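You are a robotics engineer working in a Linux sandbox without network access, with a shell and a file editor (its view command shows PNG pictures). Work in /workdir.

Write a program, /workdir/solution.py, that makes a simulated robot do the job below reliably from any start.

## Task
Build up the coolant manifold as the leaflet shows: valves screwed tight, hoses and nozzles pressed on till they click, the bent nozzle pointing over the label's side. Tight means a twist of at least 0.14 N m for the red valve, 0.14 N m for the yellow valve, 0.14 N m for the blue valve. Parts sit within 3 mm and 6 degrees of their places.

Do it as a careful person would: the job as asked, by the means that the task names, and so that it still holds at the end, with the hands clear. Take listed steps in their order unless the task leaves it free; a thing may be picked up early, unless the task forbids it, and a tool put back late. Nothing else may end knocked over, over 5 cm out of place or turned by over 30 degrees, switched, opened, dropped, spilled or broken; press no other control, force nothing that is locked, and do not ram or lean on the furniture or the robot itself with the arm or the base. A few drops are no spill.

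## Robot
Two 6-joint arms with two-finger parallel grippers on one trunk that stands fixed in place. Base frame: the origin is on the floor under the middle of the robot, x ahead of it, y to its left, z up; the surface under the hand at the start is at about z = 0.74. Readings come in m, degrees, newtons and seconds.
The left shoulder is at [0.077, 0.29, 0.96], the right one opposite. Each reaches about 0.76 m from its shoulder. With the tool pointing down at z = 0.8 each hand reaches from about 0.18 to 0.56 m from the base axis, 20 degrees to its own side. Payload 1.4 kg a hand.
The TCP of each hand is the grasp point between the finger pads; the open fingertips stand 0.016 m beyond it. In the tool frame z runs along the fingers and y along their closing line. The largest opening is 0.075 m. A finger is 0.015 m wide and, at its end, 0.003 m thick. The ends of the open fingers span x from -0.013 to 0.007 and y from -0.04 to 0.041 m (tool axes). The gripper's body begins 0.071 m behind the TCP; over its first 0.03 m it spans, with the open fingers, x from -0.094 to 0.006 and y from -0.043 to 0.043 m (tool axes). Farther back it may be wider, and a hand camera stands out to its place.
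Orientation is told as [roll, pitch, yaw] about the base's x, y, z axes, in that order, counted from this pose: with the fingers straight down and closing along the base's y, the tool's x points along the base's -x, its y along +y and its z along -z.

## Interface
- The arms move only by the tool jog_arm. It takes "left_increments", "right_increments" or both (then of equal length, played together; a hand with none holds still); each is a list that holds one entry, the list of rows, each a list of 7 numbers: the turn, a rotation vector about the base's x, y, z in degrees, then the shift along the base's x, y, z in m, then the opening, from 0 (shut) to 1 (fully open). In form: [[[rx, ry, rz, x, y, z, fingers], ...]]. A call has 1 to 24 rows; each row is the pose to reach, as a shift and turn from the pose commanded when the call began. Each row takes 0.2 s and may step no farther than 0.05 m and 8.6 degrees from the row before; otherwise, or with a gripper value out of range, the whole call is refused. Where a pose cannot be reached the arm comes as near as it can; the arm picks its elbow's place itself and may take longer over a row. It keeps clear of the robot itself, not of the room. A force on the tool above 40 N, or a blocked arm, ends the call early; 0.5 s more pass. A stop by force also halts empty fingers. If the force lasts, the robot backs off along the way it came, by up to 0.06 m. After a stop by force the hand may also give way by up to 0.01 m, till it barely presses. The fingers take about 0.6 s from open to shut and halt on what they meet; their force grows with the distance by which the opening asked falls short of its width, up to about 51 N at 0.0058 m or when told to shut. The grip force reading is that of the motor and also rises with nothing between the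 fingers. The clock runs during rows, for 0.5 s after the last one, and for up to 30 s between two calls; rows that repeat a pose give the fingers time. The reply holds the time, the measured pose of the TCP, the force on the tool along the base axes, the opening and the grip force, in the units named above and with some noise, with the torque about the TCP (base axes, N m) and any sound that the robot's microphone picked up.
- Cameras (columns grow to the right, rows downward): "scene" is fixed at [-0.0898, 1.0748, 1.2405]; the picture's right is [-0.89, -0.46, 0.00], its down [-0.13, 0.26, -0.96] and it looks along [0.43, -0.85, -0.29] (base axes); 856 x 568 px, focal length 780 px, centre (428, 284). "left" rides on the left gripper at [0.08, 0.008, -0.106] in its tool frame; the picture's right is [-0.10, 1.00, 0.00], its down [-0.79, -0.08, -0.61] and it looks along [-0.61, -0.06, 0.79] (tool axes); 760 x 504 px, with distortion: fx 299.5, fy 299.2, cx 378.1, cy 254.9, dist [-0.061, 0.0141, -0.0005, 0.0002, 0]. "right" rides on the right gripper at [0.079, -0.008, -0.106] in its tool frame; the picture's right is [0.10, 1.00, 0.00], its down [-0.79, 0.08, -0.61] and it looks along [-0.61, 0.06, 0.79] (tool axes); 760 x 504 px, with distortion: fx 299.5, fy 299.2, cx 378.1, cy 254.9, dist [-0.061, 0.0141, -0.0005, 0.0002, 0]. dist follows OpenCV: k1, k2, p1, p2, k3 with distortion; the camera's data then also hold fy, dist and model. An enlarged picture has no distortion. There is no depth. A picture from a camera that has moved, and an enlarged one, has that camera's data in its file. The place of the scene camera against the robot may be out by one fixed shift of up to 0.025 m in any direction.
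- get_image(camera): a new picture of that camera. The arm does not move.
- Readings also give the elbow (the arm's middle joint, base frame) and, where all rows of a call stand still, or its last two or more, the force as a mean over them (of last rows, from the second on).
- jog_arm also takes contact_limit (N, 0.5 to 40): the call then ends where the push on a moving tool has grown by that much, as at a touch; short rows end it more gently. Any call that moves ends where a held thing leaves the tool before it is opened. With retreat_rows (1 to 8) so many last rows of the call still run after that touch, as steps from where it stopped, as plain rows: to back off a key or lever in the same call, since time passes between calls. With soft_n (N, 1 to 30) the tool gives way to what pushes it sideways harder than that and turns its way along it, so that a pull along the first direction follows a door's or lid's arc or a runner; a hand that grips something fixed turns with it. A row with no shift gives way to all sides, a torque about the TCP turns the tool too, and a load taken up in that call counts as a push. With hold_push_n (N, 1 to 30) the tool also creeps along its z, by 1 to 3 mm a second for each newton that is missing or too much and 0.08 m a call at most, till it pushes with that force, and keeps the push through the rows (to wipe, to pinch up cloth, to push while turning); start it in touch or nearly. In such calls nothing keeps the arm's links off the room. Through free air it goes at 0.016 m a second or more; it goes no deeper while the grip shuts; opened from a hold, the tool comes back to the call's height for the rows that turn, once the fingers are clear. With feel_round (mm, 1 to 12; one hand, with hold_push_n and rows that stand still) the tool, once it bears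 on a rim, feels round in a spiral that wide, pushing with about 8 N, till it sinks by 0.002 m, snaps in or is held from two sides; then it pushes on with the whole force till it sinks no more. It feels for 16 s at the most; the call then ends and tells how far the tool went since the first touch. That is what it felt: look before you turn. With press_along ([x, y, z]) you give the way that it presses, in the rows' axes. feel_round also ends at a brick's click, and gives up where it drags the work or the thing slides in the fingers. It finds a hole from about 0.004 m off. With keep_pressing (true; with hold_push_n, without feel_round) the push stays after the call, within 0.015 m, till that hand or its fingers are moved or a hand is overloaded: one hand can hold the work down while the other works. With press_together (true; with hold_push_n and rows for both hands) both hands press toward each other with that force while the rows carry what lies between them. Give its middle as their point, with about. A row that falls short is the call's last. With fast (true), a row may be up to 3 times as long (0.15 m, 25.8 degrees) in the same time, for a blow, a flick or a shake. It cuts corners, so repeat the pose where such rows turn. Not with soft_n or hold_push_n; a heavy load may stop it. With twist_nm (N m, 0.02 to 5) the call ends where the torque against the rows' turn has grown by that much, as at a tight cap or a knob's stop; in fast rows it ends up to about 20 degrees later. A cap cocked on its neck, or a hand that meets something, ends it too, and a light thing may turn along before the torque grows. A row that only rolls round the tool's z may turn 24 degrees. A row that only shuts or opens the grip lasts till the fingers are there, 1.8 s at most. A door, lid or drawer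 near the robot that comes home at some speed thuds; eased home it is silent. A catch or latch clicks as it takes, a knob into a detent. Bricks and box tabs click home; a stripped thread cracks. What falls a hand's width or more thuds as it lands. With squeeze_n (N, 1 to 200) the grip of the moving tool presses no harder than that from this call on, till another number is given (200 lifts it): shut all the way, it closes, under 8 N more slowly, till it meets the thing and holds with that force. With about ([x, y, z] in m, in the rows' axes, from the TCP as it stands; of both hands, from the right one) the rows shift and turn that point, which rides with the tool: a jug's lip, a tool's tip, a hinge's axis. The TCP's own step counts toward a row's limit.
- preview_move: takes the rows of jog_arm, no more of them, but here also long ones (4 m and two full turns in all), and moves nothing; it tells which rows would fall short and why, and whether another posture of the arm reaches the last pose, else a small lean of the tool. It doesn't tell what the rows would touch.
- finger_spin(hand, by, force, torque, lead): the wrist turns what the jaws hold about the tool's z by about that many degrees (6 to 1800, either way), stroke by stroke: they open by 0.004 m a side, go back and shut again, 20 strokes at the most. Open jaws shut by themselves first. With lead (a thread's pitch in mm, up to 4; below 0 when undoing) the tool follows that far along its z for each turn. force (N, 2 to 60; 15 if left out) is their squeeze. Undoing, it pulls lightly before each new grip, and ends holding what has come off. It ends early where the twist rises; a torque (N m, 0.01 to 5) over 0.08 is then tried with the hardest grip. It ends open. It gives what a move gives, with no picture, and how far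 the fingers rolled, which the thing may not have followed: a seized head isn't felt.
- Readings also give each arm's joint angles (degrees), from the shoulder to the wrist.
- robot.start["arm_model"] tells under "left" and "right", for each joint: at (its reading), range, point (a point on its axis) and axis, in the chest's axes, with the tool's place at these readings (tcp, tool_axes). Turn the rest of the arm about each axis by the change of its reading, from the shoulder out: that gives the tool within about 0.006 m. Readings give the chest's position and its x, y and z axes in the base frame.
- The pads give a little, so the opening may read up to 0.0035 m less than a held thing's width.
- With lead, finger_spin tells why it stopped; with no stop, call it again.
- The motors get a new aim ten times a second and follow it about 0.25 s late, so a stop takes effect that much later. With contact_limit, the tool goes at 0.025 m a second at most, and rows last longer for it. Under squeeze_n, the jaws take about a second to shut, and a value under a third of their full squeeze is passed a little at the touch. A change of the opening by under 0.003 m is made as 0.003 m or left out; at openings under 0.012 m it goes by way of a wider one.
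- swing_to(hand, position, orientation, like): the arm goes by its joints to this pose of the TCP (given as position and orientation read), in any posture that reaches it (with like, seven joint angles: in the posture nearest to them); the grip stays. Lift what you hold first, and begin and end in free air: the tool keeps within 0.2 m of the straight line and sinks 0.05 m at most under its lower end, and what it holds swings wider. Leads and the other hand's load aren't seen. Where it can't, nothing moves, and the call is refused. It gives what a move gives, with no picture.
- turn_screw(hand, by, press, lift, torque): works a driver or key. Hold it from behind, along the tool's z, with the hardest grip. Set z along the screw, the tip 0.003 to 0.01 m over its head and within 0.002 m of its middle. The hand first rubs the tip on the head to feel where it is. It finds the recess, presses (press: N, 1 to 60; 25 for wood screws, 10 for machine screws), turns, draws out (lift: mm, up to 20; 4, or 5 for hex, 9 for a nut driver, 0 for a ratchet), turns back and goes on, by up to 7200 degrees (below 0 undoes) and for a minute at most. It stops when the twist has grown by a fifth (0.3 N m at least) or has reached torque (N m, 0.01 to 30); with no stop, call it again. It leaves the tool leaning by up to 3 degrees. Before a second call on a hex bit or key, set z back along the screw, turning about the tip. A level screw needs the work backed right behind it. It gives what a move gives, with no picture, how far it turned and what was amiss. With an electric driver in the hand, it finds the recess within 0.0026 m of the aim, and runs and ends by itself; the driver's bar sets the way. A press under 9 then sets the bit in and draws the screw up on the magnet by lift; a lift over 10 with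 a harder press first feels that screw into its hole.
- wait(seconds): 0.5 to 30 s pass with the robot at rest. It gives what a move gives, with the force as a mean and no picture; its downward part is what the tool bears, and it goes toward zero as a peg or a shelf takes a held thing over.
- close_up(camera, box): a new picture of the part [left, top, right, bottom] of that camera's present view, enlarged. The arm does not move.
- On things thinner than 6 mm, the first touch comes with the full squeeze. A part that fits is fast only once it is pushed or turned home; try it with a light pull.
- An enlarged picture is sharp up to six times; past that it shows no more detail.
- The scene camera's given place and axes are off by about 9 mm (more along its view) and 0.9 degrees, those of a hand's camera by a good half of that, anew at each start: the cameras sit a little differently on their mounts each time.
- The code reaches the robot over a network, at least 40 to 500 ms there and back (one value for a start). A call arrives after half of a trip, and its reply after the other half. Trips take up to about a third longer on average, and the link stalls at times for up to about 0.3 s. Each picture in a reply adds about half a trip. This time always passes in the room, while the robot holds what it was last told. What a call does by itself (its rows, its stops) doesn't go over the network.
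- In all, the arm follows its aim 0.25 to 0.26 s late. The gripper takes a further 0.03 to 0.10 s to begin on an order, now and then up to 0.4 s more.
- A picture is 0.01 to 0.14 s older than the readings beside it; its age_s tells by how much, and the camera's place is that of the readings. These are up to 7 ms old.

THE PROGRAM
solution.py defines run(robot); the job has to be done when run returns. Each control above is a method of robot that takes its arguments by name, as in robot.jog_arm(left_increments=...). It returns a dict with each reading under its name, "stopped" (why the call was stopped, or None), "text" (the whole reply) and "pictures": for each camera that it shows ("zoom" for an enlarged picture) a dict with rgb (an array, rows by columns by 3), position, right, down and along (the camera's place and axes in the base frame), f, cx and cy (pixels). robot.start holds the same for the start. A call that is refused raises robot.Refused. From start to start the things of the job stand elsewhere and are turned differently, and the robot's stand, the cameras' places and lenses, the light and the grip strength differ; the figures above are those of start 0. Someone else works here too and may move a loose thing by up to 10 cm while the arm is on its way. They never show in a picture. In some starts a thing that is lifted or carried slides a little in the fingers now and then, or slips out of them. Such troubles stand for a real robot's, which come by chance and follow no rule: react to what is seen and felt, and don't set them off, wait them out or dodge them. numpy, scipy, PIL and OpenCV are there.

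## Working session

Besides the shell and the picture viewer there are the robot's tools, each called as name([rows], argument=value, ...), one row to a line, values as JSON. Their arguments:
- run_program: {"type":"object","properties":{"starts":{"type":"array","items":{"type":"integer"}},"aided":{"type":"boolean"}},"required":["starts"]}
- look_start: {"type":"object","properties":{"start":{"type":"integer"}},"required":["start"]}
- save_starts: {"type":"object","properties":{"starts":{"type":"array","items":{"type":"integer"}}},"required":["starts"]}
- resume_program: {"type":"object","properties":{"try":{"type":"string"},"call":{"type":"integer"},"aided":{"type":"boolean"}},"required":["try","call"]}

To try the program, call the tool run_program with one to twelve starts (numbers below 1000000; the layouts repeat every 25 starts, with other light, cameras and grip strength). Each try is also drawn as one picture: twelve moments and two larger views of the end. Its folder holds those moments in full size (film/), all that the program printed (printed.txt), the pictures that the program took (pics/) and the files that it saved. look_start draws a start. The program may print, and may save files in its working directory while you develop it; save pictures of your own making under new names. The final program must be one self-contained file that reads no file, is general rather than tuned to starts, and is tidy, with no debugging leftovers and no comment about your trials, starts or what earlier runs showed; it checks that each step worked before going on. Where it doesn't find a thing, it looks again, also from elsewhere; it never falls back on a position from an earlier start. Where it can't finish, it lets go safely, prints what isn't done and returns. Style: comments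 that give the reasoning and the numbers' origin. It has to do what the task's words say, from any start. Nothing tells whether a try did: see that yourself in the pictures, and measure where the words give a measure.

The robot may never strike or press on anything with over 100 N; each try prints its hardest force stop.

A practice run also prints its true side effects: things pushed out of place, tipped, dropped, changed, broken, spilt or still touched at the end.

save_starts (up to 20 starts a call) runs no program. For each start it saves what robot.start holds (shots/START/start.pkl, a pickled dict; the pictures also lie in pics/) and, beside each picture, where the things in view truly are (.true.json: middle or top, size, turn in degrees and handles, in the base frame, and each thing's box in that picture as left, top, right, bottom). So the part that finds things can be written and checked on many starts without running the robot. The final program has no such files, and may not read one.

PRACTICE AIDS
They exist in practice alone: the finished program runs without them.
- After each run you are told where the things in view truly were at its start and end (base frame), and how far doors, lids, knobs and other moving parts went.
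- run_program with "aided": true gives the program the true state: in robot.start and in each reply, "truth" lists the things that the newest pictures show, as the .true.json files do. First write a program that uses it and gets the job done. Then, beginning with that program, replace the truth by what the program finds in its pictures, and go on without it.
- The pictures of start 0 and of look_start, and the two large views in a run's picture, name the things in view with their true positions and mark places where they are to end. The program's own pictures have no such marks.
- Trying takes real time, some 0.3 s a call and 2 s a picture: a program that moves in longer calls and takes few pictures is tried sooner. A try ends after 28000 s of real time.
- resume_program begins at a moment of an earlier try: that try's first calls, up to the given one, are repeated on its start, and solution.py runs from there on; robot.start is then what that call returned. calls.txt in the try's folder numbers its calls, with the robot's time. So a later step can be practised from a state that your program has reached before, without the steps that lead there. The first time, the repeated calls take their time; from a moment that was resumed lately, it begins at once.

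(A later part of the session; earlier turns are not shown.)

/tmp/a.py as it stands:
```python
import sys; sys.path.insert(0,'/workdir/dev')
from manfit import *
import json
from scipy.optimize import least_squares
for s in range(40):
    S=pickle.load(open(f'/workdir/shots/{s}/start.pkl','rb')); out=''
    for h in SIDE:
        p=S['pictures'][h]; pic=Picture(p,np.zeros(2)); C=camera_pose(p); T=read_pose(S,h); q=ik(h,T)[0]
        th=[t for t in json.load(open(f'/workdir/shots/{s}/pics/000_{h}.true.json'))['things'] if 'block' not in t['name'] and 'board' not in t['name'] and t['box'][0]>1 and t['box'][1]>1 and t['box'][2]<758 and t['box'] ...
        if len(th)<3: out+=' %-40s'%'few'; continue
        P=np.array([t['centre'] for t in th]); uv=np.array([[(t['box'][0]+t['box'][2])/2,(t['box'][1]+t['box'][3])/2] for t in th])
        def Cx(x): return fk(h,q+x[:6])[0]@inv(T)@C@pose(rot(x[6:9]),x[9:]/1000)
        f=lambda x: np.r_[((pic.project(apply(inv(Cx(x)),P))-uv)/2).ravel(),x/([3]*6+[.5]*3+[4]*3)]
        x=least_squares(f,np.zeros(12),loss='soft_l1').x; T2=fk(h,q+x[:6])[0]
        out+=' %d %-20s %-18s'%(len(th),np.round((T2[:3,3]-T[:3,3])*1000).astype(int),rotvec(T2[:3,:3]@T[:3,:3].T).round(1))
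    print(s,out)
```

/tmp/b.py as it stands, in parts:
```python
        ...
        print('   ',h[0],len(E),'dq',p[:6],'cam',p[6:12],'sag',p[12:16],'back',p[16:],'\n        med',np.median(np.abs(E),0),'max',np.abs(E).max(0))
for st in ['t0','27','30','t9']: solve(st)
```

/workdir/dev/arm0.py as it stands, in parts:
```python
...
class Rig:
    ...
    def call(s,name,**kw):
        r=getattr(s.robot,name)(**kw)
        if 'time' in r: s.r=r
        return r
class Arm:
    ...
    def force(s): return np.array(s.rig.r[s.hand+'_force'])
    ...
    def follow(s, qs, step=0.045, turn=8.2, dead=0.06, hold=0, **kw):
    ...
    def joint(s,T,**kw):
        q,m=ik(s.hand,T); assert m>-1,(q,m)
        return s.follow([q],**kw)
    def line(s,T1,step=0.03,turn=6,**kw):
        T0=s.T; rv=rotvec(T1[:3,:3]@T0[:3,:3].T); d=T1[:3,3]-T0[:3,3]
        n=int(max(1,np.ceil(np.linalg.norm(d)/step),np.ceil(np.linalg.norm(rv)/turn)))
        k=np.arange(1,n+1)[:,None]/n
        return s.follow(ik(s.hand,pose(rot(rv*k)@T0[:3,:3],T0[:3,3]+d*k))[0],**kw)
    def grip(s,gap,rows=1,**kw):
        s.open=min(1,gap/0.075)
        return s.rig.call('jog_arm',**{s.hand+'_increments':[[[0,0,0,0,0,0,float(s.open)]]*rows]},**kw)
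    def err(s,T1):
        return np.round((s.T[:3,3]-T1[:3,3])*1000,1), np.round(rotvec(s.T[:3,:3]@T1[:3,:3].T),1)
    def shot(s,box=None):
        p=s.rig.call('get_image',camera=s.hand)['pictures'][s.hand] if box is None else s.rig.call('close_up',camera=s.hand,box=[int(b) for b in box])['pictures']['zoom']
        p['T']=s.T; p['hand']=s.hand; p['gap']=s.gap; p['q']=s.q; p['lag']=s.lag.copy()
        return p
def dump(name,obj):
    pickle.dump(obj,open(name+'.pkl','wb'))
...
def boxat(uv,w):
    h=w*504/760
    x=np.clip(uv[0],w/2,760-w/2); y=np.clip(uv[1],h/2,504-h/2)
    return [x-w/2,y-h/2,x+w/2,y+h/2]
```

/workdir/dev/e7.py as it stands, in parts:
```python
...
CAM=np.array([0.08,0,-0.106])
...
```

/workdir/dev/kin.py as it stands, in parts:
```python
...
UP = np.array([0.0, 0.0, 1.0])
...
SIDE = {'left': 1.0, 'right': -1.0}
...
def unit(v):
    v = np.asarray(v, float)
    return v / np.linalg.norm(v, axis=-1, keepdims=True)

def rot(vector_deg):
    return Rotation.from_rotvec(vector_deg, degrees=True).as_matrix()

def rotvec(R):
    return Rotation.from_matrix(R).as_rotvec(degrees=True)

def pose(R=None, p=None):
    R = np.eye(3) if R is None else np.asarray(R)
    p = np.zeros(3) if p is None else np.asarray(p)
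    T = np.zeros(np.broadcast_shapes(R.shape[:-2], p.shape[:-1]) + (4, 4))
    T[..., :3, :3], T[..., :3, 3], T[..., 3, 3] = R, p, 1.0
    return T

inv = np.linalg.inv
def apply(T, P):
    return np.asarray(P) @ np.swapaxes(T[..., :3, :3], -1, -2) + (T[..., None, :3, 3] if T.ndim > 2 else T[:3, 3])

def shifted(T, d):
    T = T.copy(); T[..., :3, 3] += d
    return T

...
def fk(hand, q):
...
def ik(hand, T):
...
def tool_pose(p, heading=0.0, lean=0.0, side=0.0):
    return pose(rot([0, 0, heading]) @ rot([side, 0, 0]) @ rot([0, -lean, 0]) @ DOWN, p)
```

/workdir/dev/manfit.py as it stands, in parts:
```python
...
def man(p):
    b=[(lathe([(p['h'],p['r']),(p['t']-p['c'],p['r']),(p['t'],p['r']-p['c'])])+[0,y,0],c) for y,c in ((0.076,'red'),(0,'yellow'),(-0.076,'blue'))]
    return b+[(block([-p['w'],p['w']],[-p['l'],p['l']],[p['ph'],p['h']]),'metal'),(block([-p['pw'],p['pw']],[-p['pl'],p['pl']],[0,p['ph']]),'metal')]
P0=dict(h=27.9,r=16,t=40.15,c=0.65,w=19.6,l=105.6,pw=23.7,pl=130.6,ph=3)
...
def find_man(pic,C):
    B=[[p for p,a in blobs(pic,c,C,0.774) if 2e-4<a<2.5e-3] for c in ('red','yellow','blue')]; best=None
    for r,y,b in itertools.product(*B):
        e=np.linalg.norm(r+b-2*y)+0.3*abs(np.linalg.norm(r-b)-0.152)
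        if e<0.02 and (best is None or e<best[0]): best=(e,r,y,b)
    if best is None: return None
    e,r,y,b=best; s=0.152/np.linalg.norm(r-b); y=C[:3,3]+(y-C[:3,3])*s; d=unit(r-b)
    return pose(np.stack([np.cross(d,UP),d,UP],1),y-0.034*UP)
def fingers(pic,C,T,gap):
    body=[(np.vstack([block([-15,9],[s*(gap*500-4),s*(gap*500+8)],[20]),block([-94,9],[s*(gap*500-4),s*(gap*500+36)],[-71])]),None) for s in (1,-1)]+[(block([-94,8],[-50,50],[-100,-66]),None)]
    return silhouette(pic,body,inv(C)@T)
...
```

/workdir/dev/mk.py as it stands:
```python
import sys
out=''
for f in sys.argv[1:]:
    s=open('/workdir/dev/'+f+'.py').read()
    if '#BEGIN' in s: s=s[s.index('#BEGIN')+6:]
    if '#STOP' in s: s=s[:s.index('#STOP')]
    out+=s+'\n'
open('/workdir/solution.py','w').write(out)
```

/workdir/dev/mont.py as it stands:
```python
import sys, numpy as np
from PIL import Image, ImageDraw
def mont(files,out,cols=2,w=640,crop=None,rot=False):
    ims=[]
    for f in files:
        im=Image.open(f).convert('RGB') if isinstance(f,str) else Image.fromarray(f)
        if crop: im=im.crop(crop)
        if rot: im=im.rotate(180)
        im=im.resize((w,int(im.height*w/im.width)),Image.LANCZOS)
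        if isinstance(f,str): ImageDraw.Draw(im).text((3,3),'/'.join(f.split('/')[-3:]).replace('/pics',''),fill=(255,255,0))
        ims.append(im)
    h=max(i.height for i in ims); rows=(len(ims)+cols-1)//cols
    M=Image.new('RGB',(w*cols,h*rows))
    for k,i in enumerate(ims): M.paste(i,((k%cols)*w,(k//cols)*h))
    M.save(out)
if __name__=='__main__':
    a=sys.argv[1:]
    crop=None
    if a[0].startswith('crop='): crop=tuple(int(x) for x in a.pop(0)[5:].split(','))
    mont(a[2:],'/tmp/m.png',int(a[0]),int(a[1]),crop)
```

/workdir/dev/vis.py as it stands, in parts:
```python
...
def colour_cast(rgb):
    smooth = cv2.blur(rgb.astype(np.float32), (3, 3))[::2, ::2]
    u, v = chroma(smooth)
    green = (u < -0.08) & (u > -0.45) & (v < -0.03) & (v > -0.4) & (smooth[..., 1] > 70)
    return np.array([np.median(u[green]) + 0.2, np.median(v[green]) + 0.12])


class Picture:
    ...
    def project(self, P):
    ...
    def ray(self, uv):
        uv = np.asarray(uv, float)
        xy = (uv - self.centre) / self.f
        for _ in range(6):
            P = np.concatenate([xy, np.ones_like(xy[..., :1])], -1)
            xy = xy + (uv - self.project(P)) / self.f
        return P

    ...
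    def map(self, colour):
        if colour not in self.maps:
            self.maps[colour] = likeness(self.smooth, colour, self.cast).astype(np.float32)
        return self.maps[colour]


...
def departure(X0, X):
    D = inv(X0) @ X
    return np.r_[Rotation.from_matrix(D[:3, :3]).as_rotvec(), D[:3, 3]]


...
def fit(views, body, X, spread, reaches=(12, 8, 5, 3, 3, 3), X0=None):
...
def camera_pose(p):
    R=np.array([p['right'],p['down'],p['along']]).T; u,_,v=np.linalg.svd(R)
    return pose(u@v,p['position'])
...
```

```bash
cd /workdir; sed -i "s/if 'block' not in t\['name'\]/if 'box' in t and 'block' not in t['name']/" /tmp/a.py; python3 /tmp/a.py | tr -s ' '
```

```text
0 7 [-3 -6 -6] [ 2.6 -0.3 -2.1] 8 [-13 -20 -15] [-4.3 6.7 1.4] 
1 6 [10 -9 -3] [-0.6 1. -0.9] 6 [1 3 1] [0.2 0. 0.9] 
2 8 [ 7 -2 -7] [-0. -1.1 0.2] 8 [-2 4 -1] [0.7 1.2 1. ] 
3 9 [ 0 3 -6] [-0.4 1.2 0.4] 5 [4 6 4] [-1.5 -2.5 1.4] 
4 6 [ 6 9 -10] [ 2.7 0.5 -3.1] 6 [ 1 -5 8] [-1.4 -1.4 0.5] 
5 7 [ 2 -16 2] [-3.3 -0.9 2.3] 5 [9 3 5] [-1.5 -0.9 3.9] 
6 9 [ 10 8 -12] [ 3.5 1.4 -2.7] 5 [ 7 -8 -4] [-0.1 -0.3 0.4] 
7 8 [ 8 3 -11] [-0.4 1.1 -2.6] 8 [-2 10 4] [ 1.3 -1.9 3.4] 
8 7 [-6 -4 0] [-0.7 0.9 -1.1] 7 [ 5 -15 6] [-3.7 -2.8 0.8] 
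9 9 [ 7 -2 2] [ 0.5 0.2 -1.5] 9 [2 2 2] [-0.5 -1.5 -0.5] 
10 9 [ 1 -2 -1] [-1.4 -0.7 -0.2] 7 [0 1 1] [-1.3 1.9 0.9] 
11 9 [1 4 0] [ 0.7 -1.2 -0.4] 7 [ 4 -5 -2] [-2.1 -0.7 -0.1] 
12 8 [ 1 -4 8] [ 1.9 -0.9 -3.2] 8 [-9 -3 3] [-1.6 1.4 0.2] 
13 7 [ 8 -7 6] [-0.4 -3.4 -0. ] 8 [4 1 1] [ 0.7 -2.4 -3.4] 
14 7 [ 0 -1 4] [1. 0.8 1.9] 7 [-4 3 1] [-1.1 1.4 1.2] 
15 9 [-1 5 3] [-0.5 -2.3 0.5] 7 [0 7 0] [-0.2 -0.4 0.9] 
16 6 [ 6 -7 5] [ 0.8 -0.7 -1.4] 8 [-2 5 -1] [ 0. -0.7 0.7] 
17 8 [ 4 7 -3] [ 1.8 0.2 -3.3] 6 [14 3 -3] [ 0.8 -1.3 -3.6] 
18 8 [ 3 2 -3] [-0. 1.4 3.1] 6 [-1 -9 -4] [-2.7 1.5 -0.4] 
19 6 [-1 -4 2] [ 1.6 -3.2 -4.3] 6 [-2 2 -8] [ 2.1 -0. 1.2] 
20 8 [ 5 -2 1] [0. 0.2 1.9] 8 [-7 5 3] [0.8 2.7 0.3] 
21 7 [ 7 10 -3] [ 3.3 -0.4 -3.3] 6 [ 6 1 -7] [ 1.9 0.6 -0.8] 
22 8 [-12 2 8] [-2.2 1.1 -1.8] 8 [-4 11 -8] [2.5 5. 1. ] 
23 8 [ 5 -2 -2] [ 0. -1.7 -0.2] 9 [-9 0 4] [-1.5 -1.4 2.2] 
24 9 [-10 6 4] [ 4.4 0.5 -1.2] 8 [ -2 -12 -2] [-2.2 1.8 -2.4] 
25 4 [-7 -4 1] [ 1.1 1. -2.1] 7 [-13 -25 -7] [-2.8 6.6 1.5] 
26 7 [ -3 -11 3] [-0.9 1.1 0. ] 7 [ 7 -4 1] [ 1.5 -1.1 1.4] 
27 8 [ 9 0 -2] [-0. -1.7 0.7] 8 [ 2 0 -8] [0.1 1.9 1.1] 
28 8 [ 1 7 -2] [0.1 0.7 0.5] 5 [ 2 10 15] [-2.3 -3.8 1. ] 
29 7 [ 1 6 -6] [ 2. -0.4 -4.2] 6 [6 0 3] [ 0. -1.7 -0.2] 
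30 7 [-4 -6 6] [-3. 0.1 2.5] 5 [5 3 6] [-1.4 -0.4 3.8] 
31 7 [-2 5 -6] [ 2.3 2.5 -3.1] 5 [ 8 -1 -6] [-0.6 0.1 0.6] 
32 10 [-4 9 -1] [ 0.1 0.9 -3.8] 8 [ 4 -3 5] [-0.8 -1.8 2.9] 
33 7 [-2 -3 -1] [-0.8 -0.1 -1.4] 7 [ 5 -19 7] [-3.2 -2.9 0.9] 
34 8 [4 6 0] [ 0.9 -0. -0.6] 9 [-1 -3 7] [-0.5 -1.6 -1. ] 
35 7 [-4 -6 4] [-1.1 -0.8 0.2] 7 [-4 0 3] [-1.7 1.8 0.9] 
36 9 [ 7 2 -6] [ 0.8 -1.2 -0.8] 7 [-5 -5 13] [-2.6 -2.4 -0.7] 
37 9 [-3 -4 -4] [ 0.9 -1.2 -3.5] 7 [ 0 7 -3] [ 2.6 0.2 -0.1] 
38 6 [ 6 -5 1] [-1. -2. -1.1] 8 [ 0 -1 4] [ 1.1 0.7 -4. ] 
39 9 [-1 2 3] [ 2. -0.6 2.2] 8 [-5 9 7] [-0.6 1.2 1.5] 
```

```bash
cd /workdir; cat > dev/e8.py <<'E'
def run(robot):
    rig=Rig(robot); A=rig.arms['right']; out=open('out.txt','w')
    np.set_printoptions(precision=1,suppress=True,linewidth=200)
    rig.arms['left'].joint(tool_pose([0.27,0.36,0.99]))
    for q in ([30,30,90,30,0,0],[40,40,70,45,0,0],[44,50,55,55,9,17],[44,55,45,60,9,17],[44,58,38,64,9,17],[44,60,32,68,9,17],[44,62,26,70,9,17],[44,58,38,64,9,17],[44,50,55,55,9,17],[61,50,67,56,52,93],[44,58,38,64,9,17]):
        r=A.follow([np.array(q,float)]); a=A.q; rig.call('wait',seconds=1.5)
        print(q,a-q,A.q-q,A.force,r['stopped'],file=out)
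    A.follow([np.array([30,20,90,40,0,0.])])
    out.close()
E
python3 dev/mk.py kin arm0 e8; python3 dev/mock.py 0
```

```text
mock ok
```

run_program(starts=[0])

```text
start 0: the program ran to its end; ended at 50 s after 24 calls; force stops 0; side effects: none; picture: runs/016_start0/film.png
truly, at the start (base frame, m): red valve middle [0.535, 0.257, 0.753], turned -179.0 degrees; long jointed hose middle [0.586, -0.301, 0.798], turned -105.0 degrees; jet nozzle middle [0.587, 0.022, 0.748], turned -7.0 degrees; yellow valve middle [0.597, 0.369, 0.753], turned -52.0 degrees; short jointed hose middle [0.407, -0.34, 0.751], turned -60.0 degrees; fan nozzle middle [0.288, -0.251, 0.749], turned -90.0 degrees; blue valve middle [0.565, 0.169, 0.753], turned 63.0 degrees; medium jointed hose middle [0.43, -0.017, 0.751], turned -55.0 degrees; bent nozzle middle [0.586, -0.052, 0.749], turned 165.0 degrees; valve block middle [0.47, 0.33, 0.748], turned -90.0 degrees; hose board middle [0.602, -0.243, 0.751], turned -105.0 degrees
truly, at the end (base frame, m): red valve middle [0.535, 0.257, 0.753], turned -179.0 degrees; long jointed hose middle [0.586, -0.301, 0.798], turned -105.0 degrees; jet nozzle middle [0.587, 0.022, 0.748], turned -7.0 degrees; yellow valve middle [0.597, 0.369, 0.753], turned -52.0 degrees; short jointed hose middle [0.407, -0.34, 0.751], turned -60.0 degrees; fan nozzle middle [0.288, -0.251, 0.749], turned -90.0 degrees; blue valve middle [0.565, 0.169, 0.753], turned 63.0 degrees; medium jointed hose middle [0.43, -0.017, 0.751], turned -55.0 degrees; bent nozzle middle [0.586, -0.052, 0.749], turned 165.0 degrees; hose board middle [0.602, -0.243, 0.751], turned -105.0 degrees; valve block middle [0.47, 0.33, 0.748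], turned -90.0 degrees; scrap tray middle [0.46, 0.56, 0.754], turned -90.0 degrees; leaflet middle [0.76, 0.168, 0.873], turned -91.0 degrees; cone head middle [0.44, 0.72, 0.784], turned -90.0 degrees
```

```bash
cd /workdir; cat $(ls -d runs/* | tail -1)/out.txt
```

```text
[30, 30, 90, 30, 0, 0] [ 0.1 -0.5 -0.1  1.6  0.9  1.3] [ 0.1 -0.5  0.2 -0.1  1.1  0.1] [-0.4  0.1  0.7] None
[40, 40, 70, 45, 0, 0] [ 0.3 -0.4  0.  -1.3 -1.  -0.1] [ 0.3 -0.1 -0.3  0.4 -1.1 -0.2] [-1.2 -1.1  0. ] None
[44, 50, 55, 55, 9, 17] [-0.5 -0.6  0.8 -0.7 -1.2 -0.3] [-0.5 -0.5  0.3 -0.3 -0.6  0.1] [-2.3 -2.5 -0.6] None
[44, 55, 45, 60, 9, 17] [-0.   0.2  0.7 -0.1  0.  -0. ] [ 0.   0.2  0.1 -0.1  0.1 -0.1] [-2.4 -2.5 -0.9] None
[44, 58, 38, 64, 9, 17] [-0.  -0.4 -0.6 -1.  -0.2  0.1] [-0.   0.5 -0.9  0.6 -0.2  0.2] [-1.5 -2.9 -0.9] None
[44, 60, 32, 68, 9, 17] [ 0.  -1.3  1.  -1.6  0.1  0.1] [ 0.  -0.7  0.6 -1.1  0.2 -0. ] [-3.  -2.3 -1.6] None
[44, 62, 26, 70, 9, 17] [ 0.1 -0.5  6.6 -6.3 -0.  -0.1] [-0.   1.6  9.5 -8.   0.1 -0.1] [3.3 2.6 1.2] None
[44, 58, 38, 64, 9, 17] [ 0.1 -0.6 -1.5 -0.   0.2  0.7] [ 0.  -1.4 -0.5 -0.2  0.2  0.8] [ 0.9 -0.3  0.1] None
[44, 50, 55, 55, 9, 17] [ 0.1  2.2 -0.1  1.7  0.3  0.8] [ 0.1  0.8 -0.1 -0.9  0.2  0.7] [1.7 2.1 0. ] None
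[61, 50, 67, 56, 52, 93] [-0.2  1.3 -1.6  4.9  0.6  0. ] [-0.2  1.  -0.8  3.9  0.9  0.2] [ 1.1  3.8 -1.1] None
[44, 58, 38, 64, 9, 17] [ -0.5   5.8 -19.6   6.5  -1.    2.6] [-0.4  4.7 -8.7  1.7 -1.1  2.6] [-2.7 -1.2 -1.5] stopped in row 9 (right hand): the arm was blocked; the commanded pose is now the measured one
```

```bash
cd /workdir; cat > dev/e9.py <<'E'
import itertools
def run(robot):
    rig=Rig(robot); log=[]; rng=np.random.default_rng(2); h='right'; A=rig.arms[h]
    rig.arms['left'].joint(tool_pose([0.27,0.36,0.99]))
    P=np.array([0.50,0.10,0.79]); CAM=np.array([0.08,0,-0.106])
    def snap(tag):
        T=A.T
        c=apply(inv(T@pose(np.array([[0.1*-SIDE[h],1,0],[-.79,.08*-SIDE[h],-.61],[-.61,.06*-SIDE[h],.79]]).T,CAM)),P)
        z=A.shot(boxat(c[:2]/c[2]*299.5+[378,255],480)); z['r']=rig.r; z['tag']=tag; log.append(z)
    for q in ([37,50,49,61,4,63],[34,55,39,68,1,59],[37,50,49,61,4,63]):
        A.follow([np.array(q,float)]); snap('now'); rig.call('wait',seconds=2); snap('2s'); rig.call('wait',seconds=6); snap('8s')
    n=0
    while n<22:
        T=tool_pose(P,rng.uniform(-75,75),rng.uniform(-15,65),rng.uniform(-25,25)); off=rng.uniform(8,30)
        d=T[:3,:3]@np.array([-np.sin(np.radians(off)),0,np.cos(np.radians(off))])
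        T[:3,3]=P-d*rng.uniform(0.2,0.3)-T[:3,:3]@CAM
        if ik(h,T)[1]<6 or T[2,3]<0.9 or apply(T,CAM)[2]<0.89 or apply(T,[-0.094,0,-0.071])[2]<0.9 or T[0,3]<0.25: continue
        A.joint(T); rig.call('wait',seconds=1); snap('rnd'); n+=1
    dump('log',log)
E
python3 dev/mk.py kin arm0 e9; python3 dev/mock.py 0
```

```text
mock ok
```

run_program(starts=[0])

```text
start 0: the program ran to its end; ended at 146 s after 85 calls; force stops 0; side effects: none; picture: runs/017_start0/film.png
truly, at the start (base frame, m): red valve middle [0.535, 0.257, 0.753], turned -179.0 degrees; long jointed hose middle [0.586, -0.301, 0.798], turned -105.0 degrees; jet nozzle middle [0.587, 0.022, 0.748], turned -7.0 degrees; yellow valve middle [0.597, 0.369, 0.753], turned -52.0 degrees; short jointed hose middle [0.407, -0.34, 0.751], turned -60.0 degrees; fan nozzle middle [0.288, -0.251, 0.749], turned -90.0 degrees; blue valve middle [0.565, 0.169, 0.753], turned 63.0 degrees; medium jointed hose middle [0.43, -0.017, 0.751], turned -55.0 degrees; bent nozzle middle [0.586, -0.052, 0.749], turned 165.0 degrees; valve block middle [0.47, 0.33, 0.748], turned -90.0 degrees; hose board middle [0.602, -0.243, 0.751], turned -105.0 degrees
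truly, at the end (base frame, m): red valve middle [0.535, 0.257, 0.753], turned -179.0 degrees; long jointed hose middle [0.586, -0.301, 0.798], turned -105.0 degrees; jet nozzle middle [0.587, 0.022, 0.748], turned -7.0 degrees; yellow valve middle [0.597, 0.369, 0.753], turned -52.0 degrees; short jointed hose middle [0.407, -0.34, 0.751], turned -60.0 degrees; fan nozzle middle [0.288, -0.251, 0.749], turned -90.0 degrees; blue valve middle [0.565, 0.169, 0.753], turned 63.0 degrees; medium jointed hose middle [0.43, -0.017, 0.751], turned -55.0 degrees; bent nozzle middle [0.586, -0.052, 0.749], turned 165.0 degrees; valve block middle [0.47, 0.33, 0.748], turned -90.0 degrees; leaflet middle [0.76, 0.168, 0.873], turned -91.0 degrees; scrap tray middle [0.46, 0.56, 0.754], turned -90.0 degrees; hose board middle [0.602, -0.243, 0.751], turned -105.0 degrees; cone head middle [0.44, 0.72, 0.784], turned -90.0 degrees
```

```bash
cd /workdir; cat > /tmp/a.py <<'E'
import sys; sys.path.insert(0,'/workdir/dev')
from manfit import *
V=[]
for z in pickle.load(open(sys.argv[1]+'/log.pkl','rb')):
    r=z['r']; C=camera_pose(z)
    pic=Picture(z,colour_cast(z['rgb'])); M=find_man(pic,C); s=''
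    if M is not None:
        hid=fingers(pic,C,z['T'],0.075); M[:3,:3]=np.eye(3)
        X,cov,q=fit([(pic,hid)],man(P0)[:3],inv(C)@M,np.diag([.1]*3+[.02]*3)**2,(15,12,8,6,4,3,3,3)); M=C@X; s=(np.round(M[:3,3]*1000),rotvec(M[:3,:3]).round(1),round(float(q),2))
        if q>0.9: V.append(dict(X=X,C=C,T=z['T'],q=z['q'],lag=z['lag'],cov=cov))
    print(z['tag'],np.round(z['q']).astype(int),str(r['stopped'])[:8],*s)
pickle.dump(V,open('/tmp/V.pkl','wb'))
E
python3 /tmp/a.py $(ls -d runs/* | tail -1) | tr -s ' '
```

```text
now [37 50 49 61 4 62] None [514. 110. 775.] [ 5.3 -8.8 -2.2] 0.99
2s [37 50 48 61 4 63] None [511. 109. 771.] [ 4.8 -8.3 -2.2] 0.99
8s [37 50 48 61 4 63] None [511. 109. 771.] [ 4.9 -8.3 -2.2] 1.0
now [34 54 40 66 2 60] None
2s [34 54 40 68 1 59] None [520. 108. 771.] [ 4.5 -7.8 -2.1] 1.0
8s [34 54 40 68 1 59] None [520. 108. 771.] [ 4.5 -7.9 -2.1] 1.0
now [37 54 49 63 4 62] None [495. 96. 748.] [ 2.8 -5.7 -2.3] 1.0
2s [38 52 49 61 4 63] None [510. 106. 772.] [ 4.9 -8.9 -2.2] 0.99
8s [38 52 49 61 4 63] None [509. 106. 772.] [ 4.9 -8.8 -2.2] 1.0
rnd [ 28 48 59 50 -31 -20] None
rnd [38 39 68 38 -5 8] None
rnd [ 45 42 62 41 -3 -34] None [969. 345. 731.] [-0. 0.5 -1. ] 0.11
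rnd [ 49 24 109 0 20 28] None
rnd [ 24 43 67 49 -34 -22] None [516. 98. 764.] [ 3.4 -8.2 -1.9] 0.99
rnd [58 29 90 24 29 13] None
rnd [ 27 42 62 47 -32 -24] None [517. 104. 769.] [ 4.1 -8. -2. ] 0.99
rnd [ 31 36 78 37 -21 0] None
rnd [51 47 54 53 19 25] None
rnd [ 36 34 88 19 -13 -6] None
rnd [42 42 56 57 4 46] None [511. 115. 778.] [ 5.9 -7.7 -2.4] 1.0
rnd [41 49 52 55 7 49] None [507. 111. 773.] [ 5.9 -8.8 -2.5] 1.0
rnd [ 36 49 54 57 -12 53] None [510. 105. 770.] [ 5. -7.3 -2.4] 1.0
rnd [52 48 48 66 22 85] None [498. 121. 780.] [ 7.7 -8.4 -2.1] 1.0
rnd [43 33 78 41 6 53] None
rnd [48 23 96 19 18 35] None
rnd [ 45 11 121 -7 4 4] None
rnd [ 49 44 50 60 9 -20] None
rnd [ 27 42 70 39 -29 1] None
rnd [40 32 81 42 -5 2] None
rnd [ 34 29 100 0 -18 -2] None
rnd [57 50 42 62 28 13] None
```

```bash
cd /workdir; cat > /tmp/a.py <<'E'
import sys; sys.path.insert(0,'/workdir/dev')
from manfit import *
L=pickle.load(open(sys.argv[1]+'/log.pkl','rb'))
for z in L[:9]:
    C=camera_pose(z); print(z['tag'],z['r']['time'],z['q'].round(1),(inv(z['T'])@C)[:3,3]*1000,z['age_s'],z['r']['right_force'],z['r']['right_elbow'])
print([k for k in L[0]])
mont([z['rgb'] for z in L[9:21]],'/tmp/m.png',4,300)
E
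rm /tmp/m.png; python3 /tmp/a.py $(ls -d runs/* | tail -1) | tr -s ' '
```

```text
now 4.0 [36.9 49.9 49. 60.9 3.8 61.9] [ 78.27 -6.12 -105.92] 0.049 [-1.1, -0.9, -0.8] [0.2372, -0.1669, 1.1301]
2s 7.5 [36.9 50.2 48.2 61. 4. 62.9] [ 79.36 -8.74 -106.01] 0.047 [-1.1, 0.3, 0.2] [0.238, -0.166, 1.1291]
8s 15.1 [37. 50.2 48.2 61. 4. 62.9] [ 79.2 -8.59 -105.72] 0.049 [0.3, -0.3, -0.6] [0.238, -0.166, 1.1291]
now 16.9 [34. 53.6 40.1 66. 1.7 59.7] [ 81.1 -15.94 -105.2 ] 0.025 [-3.3, -2.0, -0.7] [0.2521, -0.17, 1.117]
2s 20.5 [33.8 54. 39.9 68.1 1.2 59.1] [ 79.15 -8.79 -105.91] 0.046 [-2.7, -2.3, -0.8] [0.254, -0.1701, 1.1148]
8s 28.3 [33.8 54.1 39.8 68. 1.1 59.1] [ 79.2 -8.73 -105.97] 0.035 [-2.9, -1.7, -0.4] [0.254, -0.1701, 1.1148]
now 30.1 [37.4 53.7 48.7 63.4 3.8 62.5] [ 74.82 0.09 -118.28] 0.044 [3.1, 2.3, 0.2] [0.2449, -0.158, 1.1161]
2s 33.6 [37.5 52. 48.8 61.3 4.3 63.3] [ 79.01 -8.9 -106.16] 0.055 [3.2, 1.9, 1.2] [0.2409, -0.1613, 1.1229]
8s 41.2 [37.5 51.9 48.8 61.3 4.3 63.2] [ 79.17 -8.88 -106.08] 0.043 [3.1, 1.9, -0.1] [0.2409, -0.1613, 1.1229]
['position', 'right', 'down', 'along', 'f', 'cx', 'cy', 'age_s', 'rgb', 'T', 'hand', 'gap', 'q', 'lag', 'r', 'tag']
```

View /tmp/m.png

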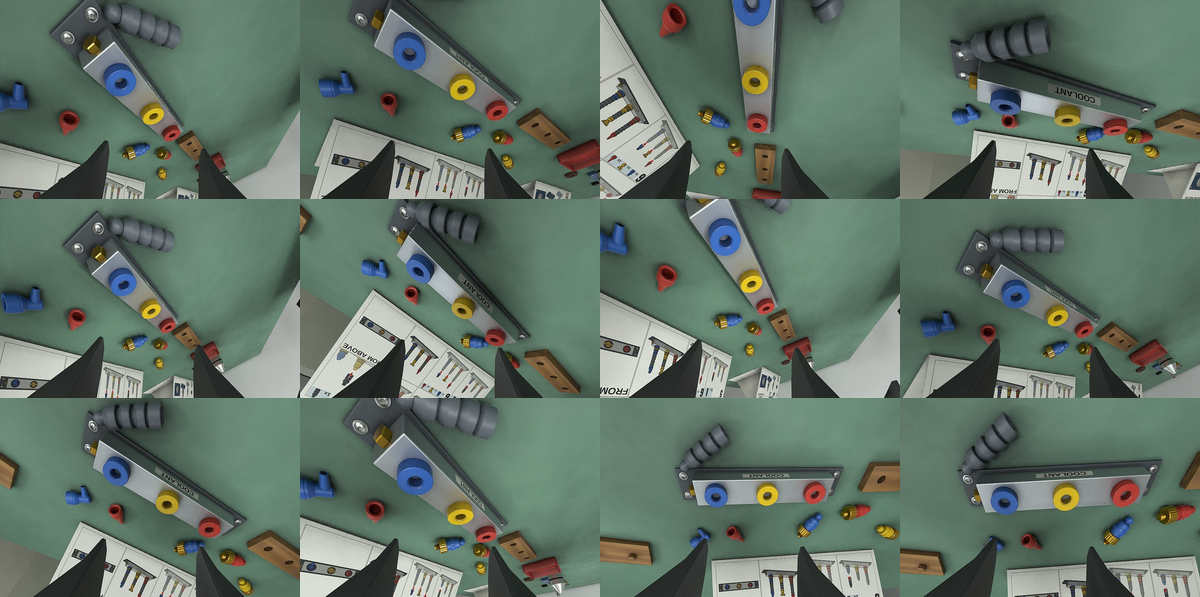

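```bash
cd /workdir; cat > /tmp/a.py <<'E'
import sys; sys.path.insert(0,'/workdir/dev')
from manfit import *
from scipy.optimize import least_squares
def find_man2(pic,C):
    B=[]
    for colour in ('red','yellow','blue'):
        n,lab,st,c=cv2.connectedComponentsWithStats((pic.map(colour)>0.5).astype('u1'))
        ok=[i for i in range(1,n) if st[i,4]>40]; B.append([(pic.ray(c[i]),st[i,4]) for i in ok])
    out=[]
    for (r,ar),(y,ay),(b,ab) in itertools.product(*B):
        k=np.linalg.lstsq(np.stack([r,b],1),2*y,rcond=None)[0]
        if k.min()<0.4: continue
        s=0.152/np.linalg.norm(k[0]*r-k[1]*b); miss=np.linalg.norm(k[0]*r+k[1]*b-2*y)*s
        d=C[:3,:3]@unit(k[0]*r-k[1]*b); p=apply(C,y*s)
        area=np.array([ar*k[0]**2,ay,ab*k[1]**2])*(s/pic.f[0])**2
        if miss<0.012 and d[1]>0.8 and abs(p[2]-0.774)<0.08 and area.min()>3e-4 and area.max()<2e-3:
            z=unit(UP-d*d[2]); out.append((miss,pose(np.stack([np.cross(d,z),d,z],1),p-0.036*z)))
    return min(out,key=lambda t:t[0])[1] if out else None
V=[]
for z in pickle.load(open(sys.argv[1]+'/log.pkl','rb')):
    if z['tag']=='now': continue
    C=camera_pose(z); pic=Picture(z,colour_cast(z['rgb'])); M=find_man2(pic,C)
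    if M is None: print('none'); continue
    hid=fingers(pic,C,z['T'],0.075)
    X,cov,q=fit([(pic,hid)],man(P0)[:3],inv(C)@M,np.diag([.1]*3+[.02]*3)**2,(15,12,8,6,4,3,3,3))
    if q>0.9: V.append(dict(X=X,C=C,T=z['T'],q=z['q'],lag=z['lag'],cov=cov))
    else: print('bad',q)
ALL=pickle.load(open('/workdir/dev/err.pkl','rb')); ALL['t0','right']=V; pickle.dump(ALL,open('/workdir/dev/err.pkl','wb'))
E
python3 /tmp/a.py $(ls -d runs/* | tail -1); sed -i "s/for st in \['t0','27','30','t9'\]/for st in ['t0']/" /tmp/b.py; python3 /tmp/b.py
```

```text
bad 0.6046511627906976
t0 cost 236 M [467.8   62.87  -2.09  -0.14]
    l 21 dq [-1.5  -0.02  0.39  1.01 -0.55  3.  ] cam [-0.13 -0.29  0.68 -2.77  0.18 10.73] sag [0.01 0.03 0.09 0.29] back [ 0.15  0.13 -0.03 -0.02  0.15  0.1 ] 
        med [0.1  0.53 0.04 0.4  0.36 0.13] max [0.41 1.02 0.3  1.17 1.73 1.53]
    r 27 dq [-2.85  3.95 -0.68  9.79 -1.87 -2.29] cam [ 0.34  0.46  0.08  4.07 -6.56  2.04] sag [-0.13 -0.21  0.1   0.38] back [0.1  0.14 0.05 0.15 0.03 0.09] 
        med [0.36 0.64 0.07 0.84 0.77 0.46] max [0.8  2.5  0.39 5.16 5.28 2.27]
```

```bash
cd /workdir; cat > /tmp/b.py <<'E'
exec(open('/workdir/dev/errfit2.py').read().split('def solve')[0])
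Q0=np.array([0,45,70,40,0,0])
def solve(st,mode):
    N=34
    def model(x,h,v):
        p=x[4:4+N] if h=='left' else x[4+N:]
        dq=p[:6]+np.r_[0,p[12:16],0]*v['tau']-p[16:22]*np.sign(v['lag'])
        T=fk(h,v['q']+dq+('g' in mode)*p[22:28]*(v['q']-Q0)/57.3)[0]
        if 'b' in mode: 
            B=np.array([0.06,0.3*SIDE[h],0.9]); T=pose(p=B+p[31:34]/1000)@pose(rot(p[28:31]))@pose(p=-B)@T
        return T@inv(v['T'])@v['C']@pose(rot(p[6:9]),p[9:12]/1000)
    def res(x):
        M=pose(rot([0,0,x[2]]),[x[0]/1000,x[1]/1000,0.74]); r=[]
        for h in SIDE:
            for v in ALL[st,h]:
                X=inv(model(x,h,v))@M; X[:3,3]/=1+x[3]/100
                r.append(v['L'].T@departure(v['X'],X))
        return np.r_[np.concatenate(r),x[4:]/np.tile([3]*6+[.5]*3+[5]*3+[.7]*4+[.5]*6+[3]*6+[2]*3+[5]*3,2)]
    v=ALL[st,'left'][0]; x=np.zeros(4+2*N); x[:2]=(v['C']@v['X'])[:2,3]*1000
    x=least_squares(res,x,x_scale='jac',max_nfev=8).x
    s=least_squares(res,x,loss='cauchy',f_scale=2,x_scale='jac',max_nfev=15); x=s.x
    print(st,mode,'cost %.0f'%s.cost,'M',x[:4])
    M=pose(rot([0,0,x[2]]),[x[0]/1000,x[1]/1000,0.74])
    for h,p in (('left',x[4:4+N]),('right',x[4+N:])):
        E=[]
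        for v in ALL[st,h]:
            X=v['X'].copy(); X[:3,3]*=1+x[3]/100; m=model(x,h,v)@X; E.append(np.r_[rotvec(m[:3,:3]@M[:3,:3].T),(m[:3,3]-M[:3,3])*1000])
        print('  ',h[0],'dq',p[:6].round(1),'sag',p[12:16],'gain',p[22:28].round(1),'base',p[28:].round(1),'med',np.median(np.abs(E),0).round(1))
for st in ['t0','30']:
    for mode in ('','g','b'): solve(st,mode)
E
python3 /tmp/b.py | tr -s ' '
```

```text
t0 cost 236 M [467.8 62.87 -2.09 -0.14]
 l dq [-1.5 -0. 0.4 1. -0.6 3. ] sag [0.01 0.03 0.09 0.29] gain [-0. 0. 0. 0. -0. -0.] base [ 0. -0. -0. -0. -0. -0.] med [0.1 0.5 0. 0.4 0.4 0.1]
 r dq [-2.9 3.9 -0.7 9.8 -1.9 -2.3] sag [-0.13 -0.21 0.1 0.38] gain [0. 0. 0. 0. 0. 0.] base [0. 0. 0. 0. 0. 0.] med [0.4 0.6 0.1 0.8 0.8 0.5]
t0 g cost 217 M [467.76 61.09 -2.16 0.32]
 l dq [-1.4 1.4 -1.1 1.2 -0.6 2.8] sag [-0.12 0.23 0.06 0.03] gain [ 0.5 1.8 0.9 0.6 0.1 -0. ] base [ 0. 0. -0. -0. -0. -0.] med [0.1 0.5 0.1 0.4 0.2 0.2]
 r dq [-2.8 7.1 -2. 9. -1.9 -2.3] sag [-0.43 0.14 0.78 -0.64] gain [-0.3 2.2 0.3 1. -0.9 -0.1] base [0. 0. 0. 0. 0. 0.] med [0.2 0.7 0.1 0.9 0.9 0.5]
t0 b cost 219 M [465.95 60.09 -2.11 -0.34]
 l dq [-1.5 1.2 -0.2 1.1 -0.3 2.4] sag [-0.01 0.05 0.19 0.15] gain [ 0. 0. -0. -0. 0. 0.] base [-0. -1.2 -0.6 -0.8 2.5 -3.9] med [0.1 0.1 0. 0.2 0.3 0.2]
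 r dq [-1.9 1.9 0.2 10.3 -1.9 -2.1] sag [-0.08 -0.29 0.01 -0.02] gain [ 0. 0. 0. -0. 0. -0.] base [-0.3 0.3 -0.8 0.8 -2.5 -7.8] med [0.3 0.6 0.1 0.9 0.7 0.6]
30 cost 397 M [488.9 -99.16 -1.42 -3.05]
 l dq [ -0.8 1.7 -10.8 -4.2 2.7 -2.3] sag [-0.06 1.82 0.12 -0.37] gain [ 0. -0. 0. -0. -0. 0.] base [-0. -0. -0. 0. 0. -0.] med [0.5 0.8 0.4 1.2 0.7 0.7]
 r dq [-2.1 -0.8 0.2 -2.3 0.3 -3.8] sag [ 0.05 0.26 -0.09 0.83] gain [0. 0. 0. 0. 0. 0.] base [0. 0. 0. 0. 0. 0.] med [0.2 0.6 0.1 0.7 0.4 0.2]
30 g cost 423 M [ 489.17 -107.54 -2.51 -2.78]
 l dq [ -0. 19.6 -34.5 2.3 1.8 -1.7] sag [-1.48 5.16 -4.77 -0.45] gain [ 2.4 13.5 5. -0.7 1.9 -0.4] base [ 0. 0. -0. 0. 0. 0.] med [0.3 1.3 0.4 2.1 0.6 0.7]
 r dq [-3. -2.4 5.1 -3.4 0.4 -4. ] sag [ 0.09 -0.26 0.38 0.22] gain [ 0. -1.4 -1.4 -0.5 -0.4 0.1] base [0. 0. 0. 0. 0. 0.] med [0.2 0.4 0.1 0.4 0.4 0.3]
30 b cost 333 M [488.46 -90.42 -1.05 -2.57]
 l dq [-0.6 0.3 0.6 -3.8 2.4 -2. ] sag [-0.01 -0.01 -0.31 0.24] gain [ 0. -0. 0. 0. -0. 0.] base [ 1.2 -1.4 -0.3 -0.4 4.8 0.1] med [0.2 0.4 0.2 0.9 0.5 0.8]
 r dq [-1.1 -0.7 0.9 -2.5 0.2 -3.9] sag [ 0.04 0.18 -0.2 1.11] gain [-0. 0. 0. -0. -0. 0.] base [-0.4 -0.7 -0.5 0.4 5.2 -1.8] med [0.2 0.2 0.1 0.6 0.4 0.2]
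```

```bash
cd /workdir; cat > dev/e10.py <<'E'
def jac(h,q):
    T=fk(h,q)[0]; J=[]
    for d in np.eye(6)*0.01:
        T2=fk(h,q+d)[0]; J.append(np.r_[T2[:3,3]-T[:3,3],np.radians(rotvec(T2[:3,:3]@T[:3,:3].T))]/np.radians(0.01))
    return np.array(J).T
def run(robot):
    rig=Rig(robot); h='left'; A=rig.arms[h]; out=open('out.txt','w'); log=[]
    np.set_printoptions(precision=2,suppress=True,linewidth=200)
    A.grip(0.0,3)
    for hd,lean,side in ((0,35,0),(0,10,30)):
        T=tool_pose([0.36,0.26,0.86],hd,lean,side); A.joint(T); rig.call('wait',seconds=1)
        A.line(shifted(T,[0,0,-0.085])); rig.call('wait',seconds=1)
        cmd=fk(h,A.q+A.lag)[0]
        for k in range(14):
            r=rig.call('jog_arm',left_increments=[[[0,0,0,0,0,-0.005,0]]*5]); cmd=shifted(cmd,[0,0,-0.005])
            W=np.r_[A.force,r['left_torque']]; d=ik(h,cmd)[0]-A.q
            print(k,A.T[:3,3]*1000,rotvec(A.T[:3,:3]@T[:3,:3].T).round(1),A.force,'dq',d,'tau',jac(h,A.q).T@W,r['stopped'],file=out); log.append((d,jac(h,A.q).T@W))
            if r['stopped'] or A.force[2]>22: break
        A.lag[:]=0; A.line(shifted(A.T,[0,0,0.14]))
    out.close(); dump('log',log)
E
python3 dev/mk.py kin arm0 e10; python3 dev/mock.py 1
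```

```text
mock ok
```

run_program(starts=[1])

```text
start 1: the program ran to its end; ended at 44 s after 28 calls; force stops 0; side effects: none; picture: runs/018_start1/film.png
truly, at the start (base frame, m): red valve middle [0.38, -0.048, 0.753], turned -149.0 degrees; long jointed hose middle [0.586, -0.424, 0.798], turned -97.0 degrees; jet nozzle middle [0.378, -0.147, 0.748], turned 92.0 degrees; yellow valve middle [0.616, 0.014, 0.753], turned 125.0 degrees; short jointed hose middle [0.555, -0.273, 0.755], turned -130.0 degrees; fan nozzle middle [0.39, -0.329, 0.749], turned -64.0 degrees; blue valve middle [0.437, 0.022, 0.753], turned -101.0 degrees; medium jointed hose middle [0.604, -0.204, 0.751], turned 153.0 degrees; bent nozzle middle [0.681, -0.457, 0.749], turned 130.0 degrees; scrap tray middle [0.51, 0.41, 0.754], turned -90.0 degrees; cone head middle [0.49, 0.57, 0.784], turned -90.0 degrees; valve block middle [0.52, 0.18, 0.748], turned -90.0 degrees; hose board middle [0.593, -0.365, 0.751], turned -97.0 degrees; rusty bearing middle [0.59, 0.58, 0.746], turned -90.0 degrees
truly, at the end (base frame, m): red valve middle [0.38, -0.048, 0.753], turned -149.0 degrees; long jointed hose middle [0.586, -0.424, 0.798], turned -97.0 degrees; jet nozzle middle [0.378, -0.147, 0.748], turned 92.0 degrees; yellow valve middle [0.616, 0.014, 0.753], turned 125.0 degrees; short jointed hose middle [0.555, -0.273, 0.755], turned -130.0 degrees; fan nozzle middle [0.39, -0.329, 0.749], turned -64.0 degrees; blue valve middle [0.437, 0.022, 0.753], turned -101.0 degrees; medium jointed hose middle [0.604, -0.204, 0.751], turned 153.0 degrees; bent nozzle middle [0.681, -0.457, 0.749], turned 130.0 degrees; valve block middle [0.52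, 0.18, 0.748], turned -90.0 degrees; scrap tray middle [0.51, 0.41, 0.754], turned -90.0 degrees; cone head middle [0.49, 0.57, 0.784], turned -90.0 degrees; rusty bearing middle [0.59, 0.58, 0.746], turned -90.0 degrees; hose board middle [0.593, -0.365, 0.751], turned -97.0 degrees
```

```bash
cd /workdir; cat $(ls -d runs/* | tail -1)/out.txt | tr -s ' '
```

```text
0 [361.3 260.2 772.8] [-0.2 -0.5 -0.2] [-0.8 -0.2 1.6] dq [ 0.21 0.96 1.13 -1.44 0.99 0.78] tau [-0.05 -0.24 0.05 0.08 0.01 -0.03] None
1 [361.4 260.2 767.3] [-0.2 -0.4 -0.2] [-0.3 0.2 1.7] dq [ 0.2 0.85 1.2 -1.5 0.97 0.78] tau [ 0.07 -0.38 -0.18 -0.07 -0.07 0.01] None
2 [362.4 260. 763.5] [-0.3 -0.6 -0.2] [0.7 0.3 1. ] dq [ 0.16 1.13 1.25 -1.61 0.88 0.73] tau [ 0.15 -0.34 -0.43 -0.18 -0.07 -0.02] None
3 [362.1 260. 760.1] [-0.2 -0.6 -0.2] [-2.8 -0.1 9. ] dq [ 0.24 1.71 1.2 -2.17 1.02 0.79] tau [-0.08 -1.94 -0.53 -0.25 -0.03 -0.04] None
4 [362. 260.3 759.2] [-0.3 -0.8 -0.2] [-7.9 -0.3 19.6] dq [ 0.13 3.04 1.01 -3.08 0.88 0.68] tau [-0.35 -3.83 -0.31 -0.14 0.03 -0.03] None
5 [362. 260.4 758.3] [-0.3 -1.2 -0.2] [-12.4 0.1 29.4] dq [ 0.15 4.34 0.65 -3.62 0.95 0.66] tau [-0.35 -5.68 -0.21 -0.2 -0.05 -0.06] None
0 [359.6 259.1 770.7] [0.3 0.4 0.1] [0.3 0.1 1.3] dq [-0.2 1.1 0.81 -1.05 -0.99 0.94] tau [ 0.08 -0.38 -0.24 0.03 -0.09 0.01] None
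1 [360. 259.6 765.3] [ 0.4 0.5 -0.1] [0.1 0.1 0.9] dq [-0.25 0.99 0.83 -0.94 -0.92 0.67] tau [ 0.05 -0.24 -0.12 0.05 -0.04 0.02] None
2 [359.5 259.7 760. ] [ 0.4 0.5 -0.2] [-0.6 0.1 0.5] dq [-0.22 1.07 0.59 -0.74 -0.92 0.59] tau [ 0.01 0. 0.21 0.18 -0.04 0.02] None
3 [359.1 259.7 754.1] [ 0.4 0.6 -0.2] [ 0.8 -0.6 0.8] dq [-0.2 0.93 0.55 -0.66 -0.95 0.6 ] tau [-0.14 -0.38 -0.45 -0.13 0.04 0.01] None
4 [359.5 259.5 752.9] [ 0.5 0.5 -0.3] [ 0.4 -1.6 4.2] dq [-0.13 1.57 0.58 -1.26 -0.82 0.59] tau [-0.43 -1.27 -0.8 0.06 -0.06 0.05] None
5 [359.6 260.2 752.5] [ 1. 0.6 -0.6] [-0.1 -1.8 7.2] dq [-0.01 2.24 0.61 -2.08 -0.37 0.37] tau [-0.5 -2. -0.95 0.31 -0.28 0.1 ] None
6 [359.7 260.6 752.1] [ 1.9 0.6 -1.2] [-0.5 -3. 10.7] dq [ 0.36 2.78 0.68 -2.91 0.47 0.16] tau [-0.86 -3.01 -1.4 0.44 -0.35 0.11] None
7 [359.7 260.6 751.6] [ 2.3 0.6 -1.6] [-2.3 -4.3 14.1] dq [ 0.57 3.49 0.62 -3.64 0.83 -0.1 ] tau [-1.3 -3.61 -1.2 0.94 -0.41 0.17] None
8 [359.2 260.4 750.8] [ 2.9 0.8 -2.4] [-3.4 -5.6 17.8] dq [ 0.95 4.08 0.56 -4.4 1.34 -0.49] tau [-1.7 -4.54 -1.4 1.22 -0.44 0.17] None
9 [359.3 260.2 750.2] [ 3.4 1.1 -2.7] [-3.9 -7.4 20.6] dq [ 1.19 4.57 0.82 -5.51 1.74 -0.58] tau [-2.27 -5.29 -1.72 1.39 -0.43 0.22] None
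10 [359.3 260. 749.5] [ 4.1 1.5 -3.2] [-3.6 -8.4 23.7] dq [ 1.49 4.96 1.14 -6.72 2.2 -0.83] tau [-2.54 -6.26 -2.27 1.46 -0.59 0.26] None
```

```bash
cd /workdir; cat > /tmp/a.py <<'E'
import sys; sys.path.insert(0,'/workdir/dev')
from manfit import *
ims=[]
for st in (4,13):
  L=pickle.load(open(f'/workdir/runs/014_start{st}/log.pkl','rb'))
  for h in SIDE:
    S=np.sort([z['rgb'] for z in L if z['hand']==h],0)
    ims.append(cv2.resize(np.clip(S[-2][190:300,250:520]*1.6,0,255).astype('u1'),None,fx=3,fy=3,interpolation=cv2.INTER_CUBIC))
mont(ims,'/tmp/m.png',2,700)
z=L[0]; print(z['gap']); 
for z in (L[0],L[-1]):
  pic=Picture(z,np.zeros(2)); X=inv(camera_pose(z))@z['T']; print(z['hand'],inv(X).round(4))
  print(pic.project(apply(X,np.array([[x,y,0.016] for y in (-.0375,.0375) for x in (0.007,0,-0.013)])))-[250,190])
E
rm /tmp/m.png; python3 /tmp/a.py
```

```text
0.075
left [[-0.08 -0.79 -0.61  0.08]
 [ 1.   -0.07 -0.05  0.  ]
 [ 0.   -0.61  0.79 -0.11]
 [ 0.    0.    0.    1.  ]]
[[ 53.69  33.5 ]
 [ 56.95  45.52]
 [ 62.58  66.15]
 [210.91  22.02]
 [209.74  34.69]
 [207.69  56.38]]
right [[ 0.09 -0.79 -0.6   0.08]
 [ 1.    0.07  0.05 -0.01]
 [ 0.   -0.61  0.8  -0.11]
 [ 0.    0.    0.    1.  ]]
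[[ 47.44  28.32]
 [ 48.43  40.81]
 [ 50.17  62.19]
 [204.21  40.56]
 [200.79  52.37]
 [194.91  72.65]]
```

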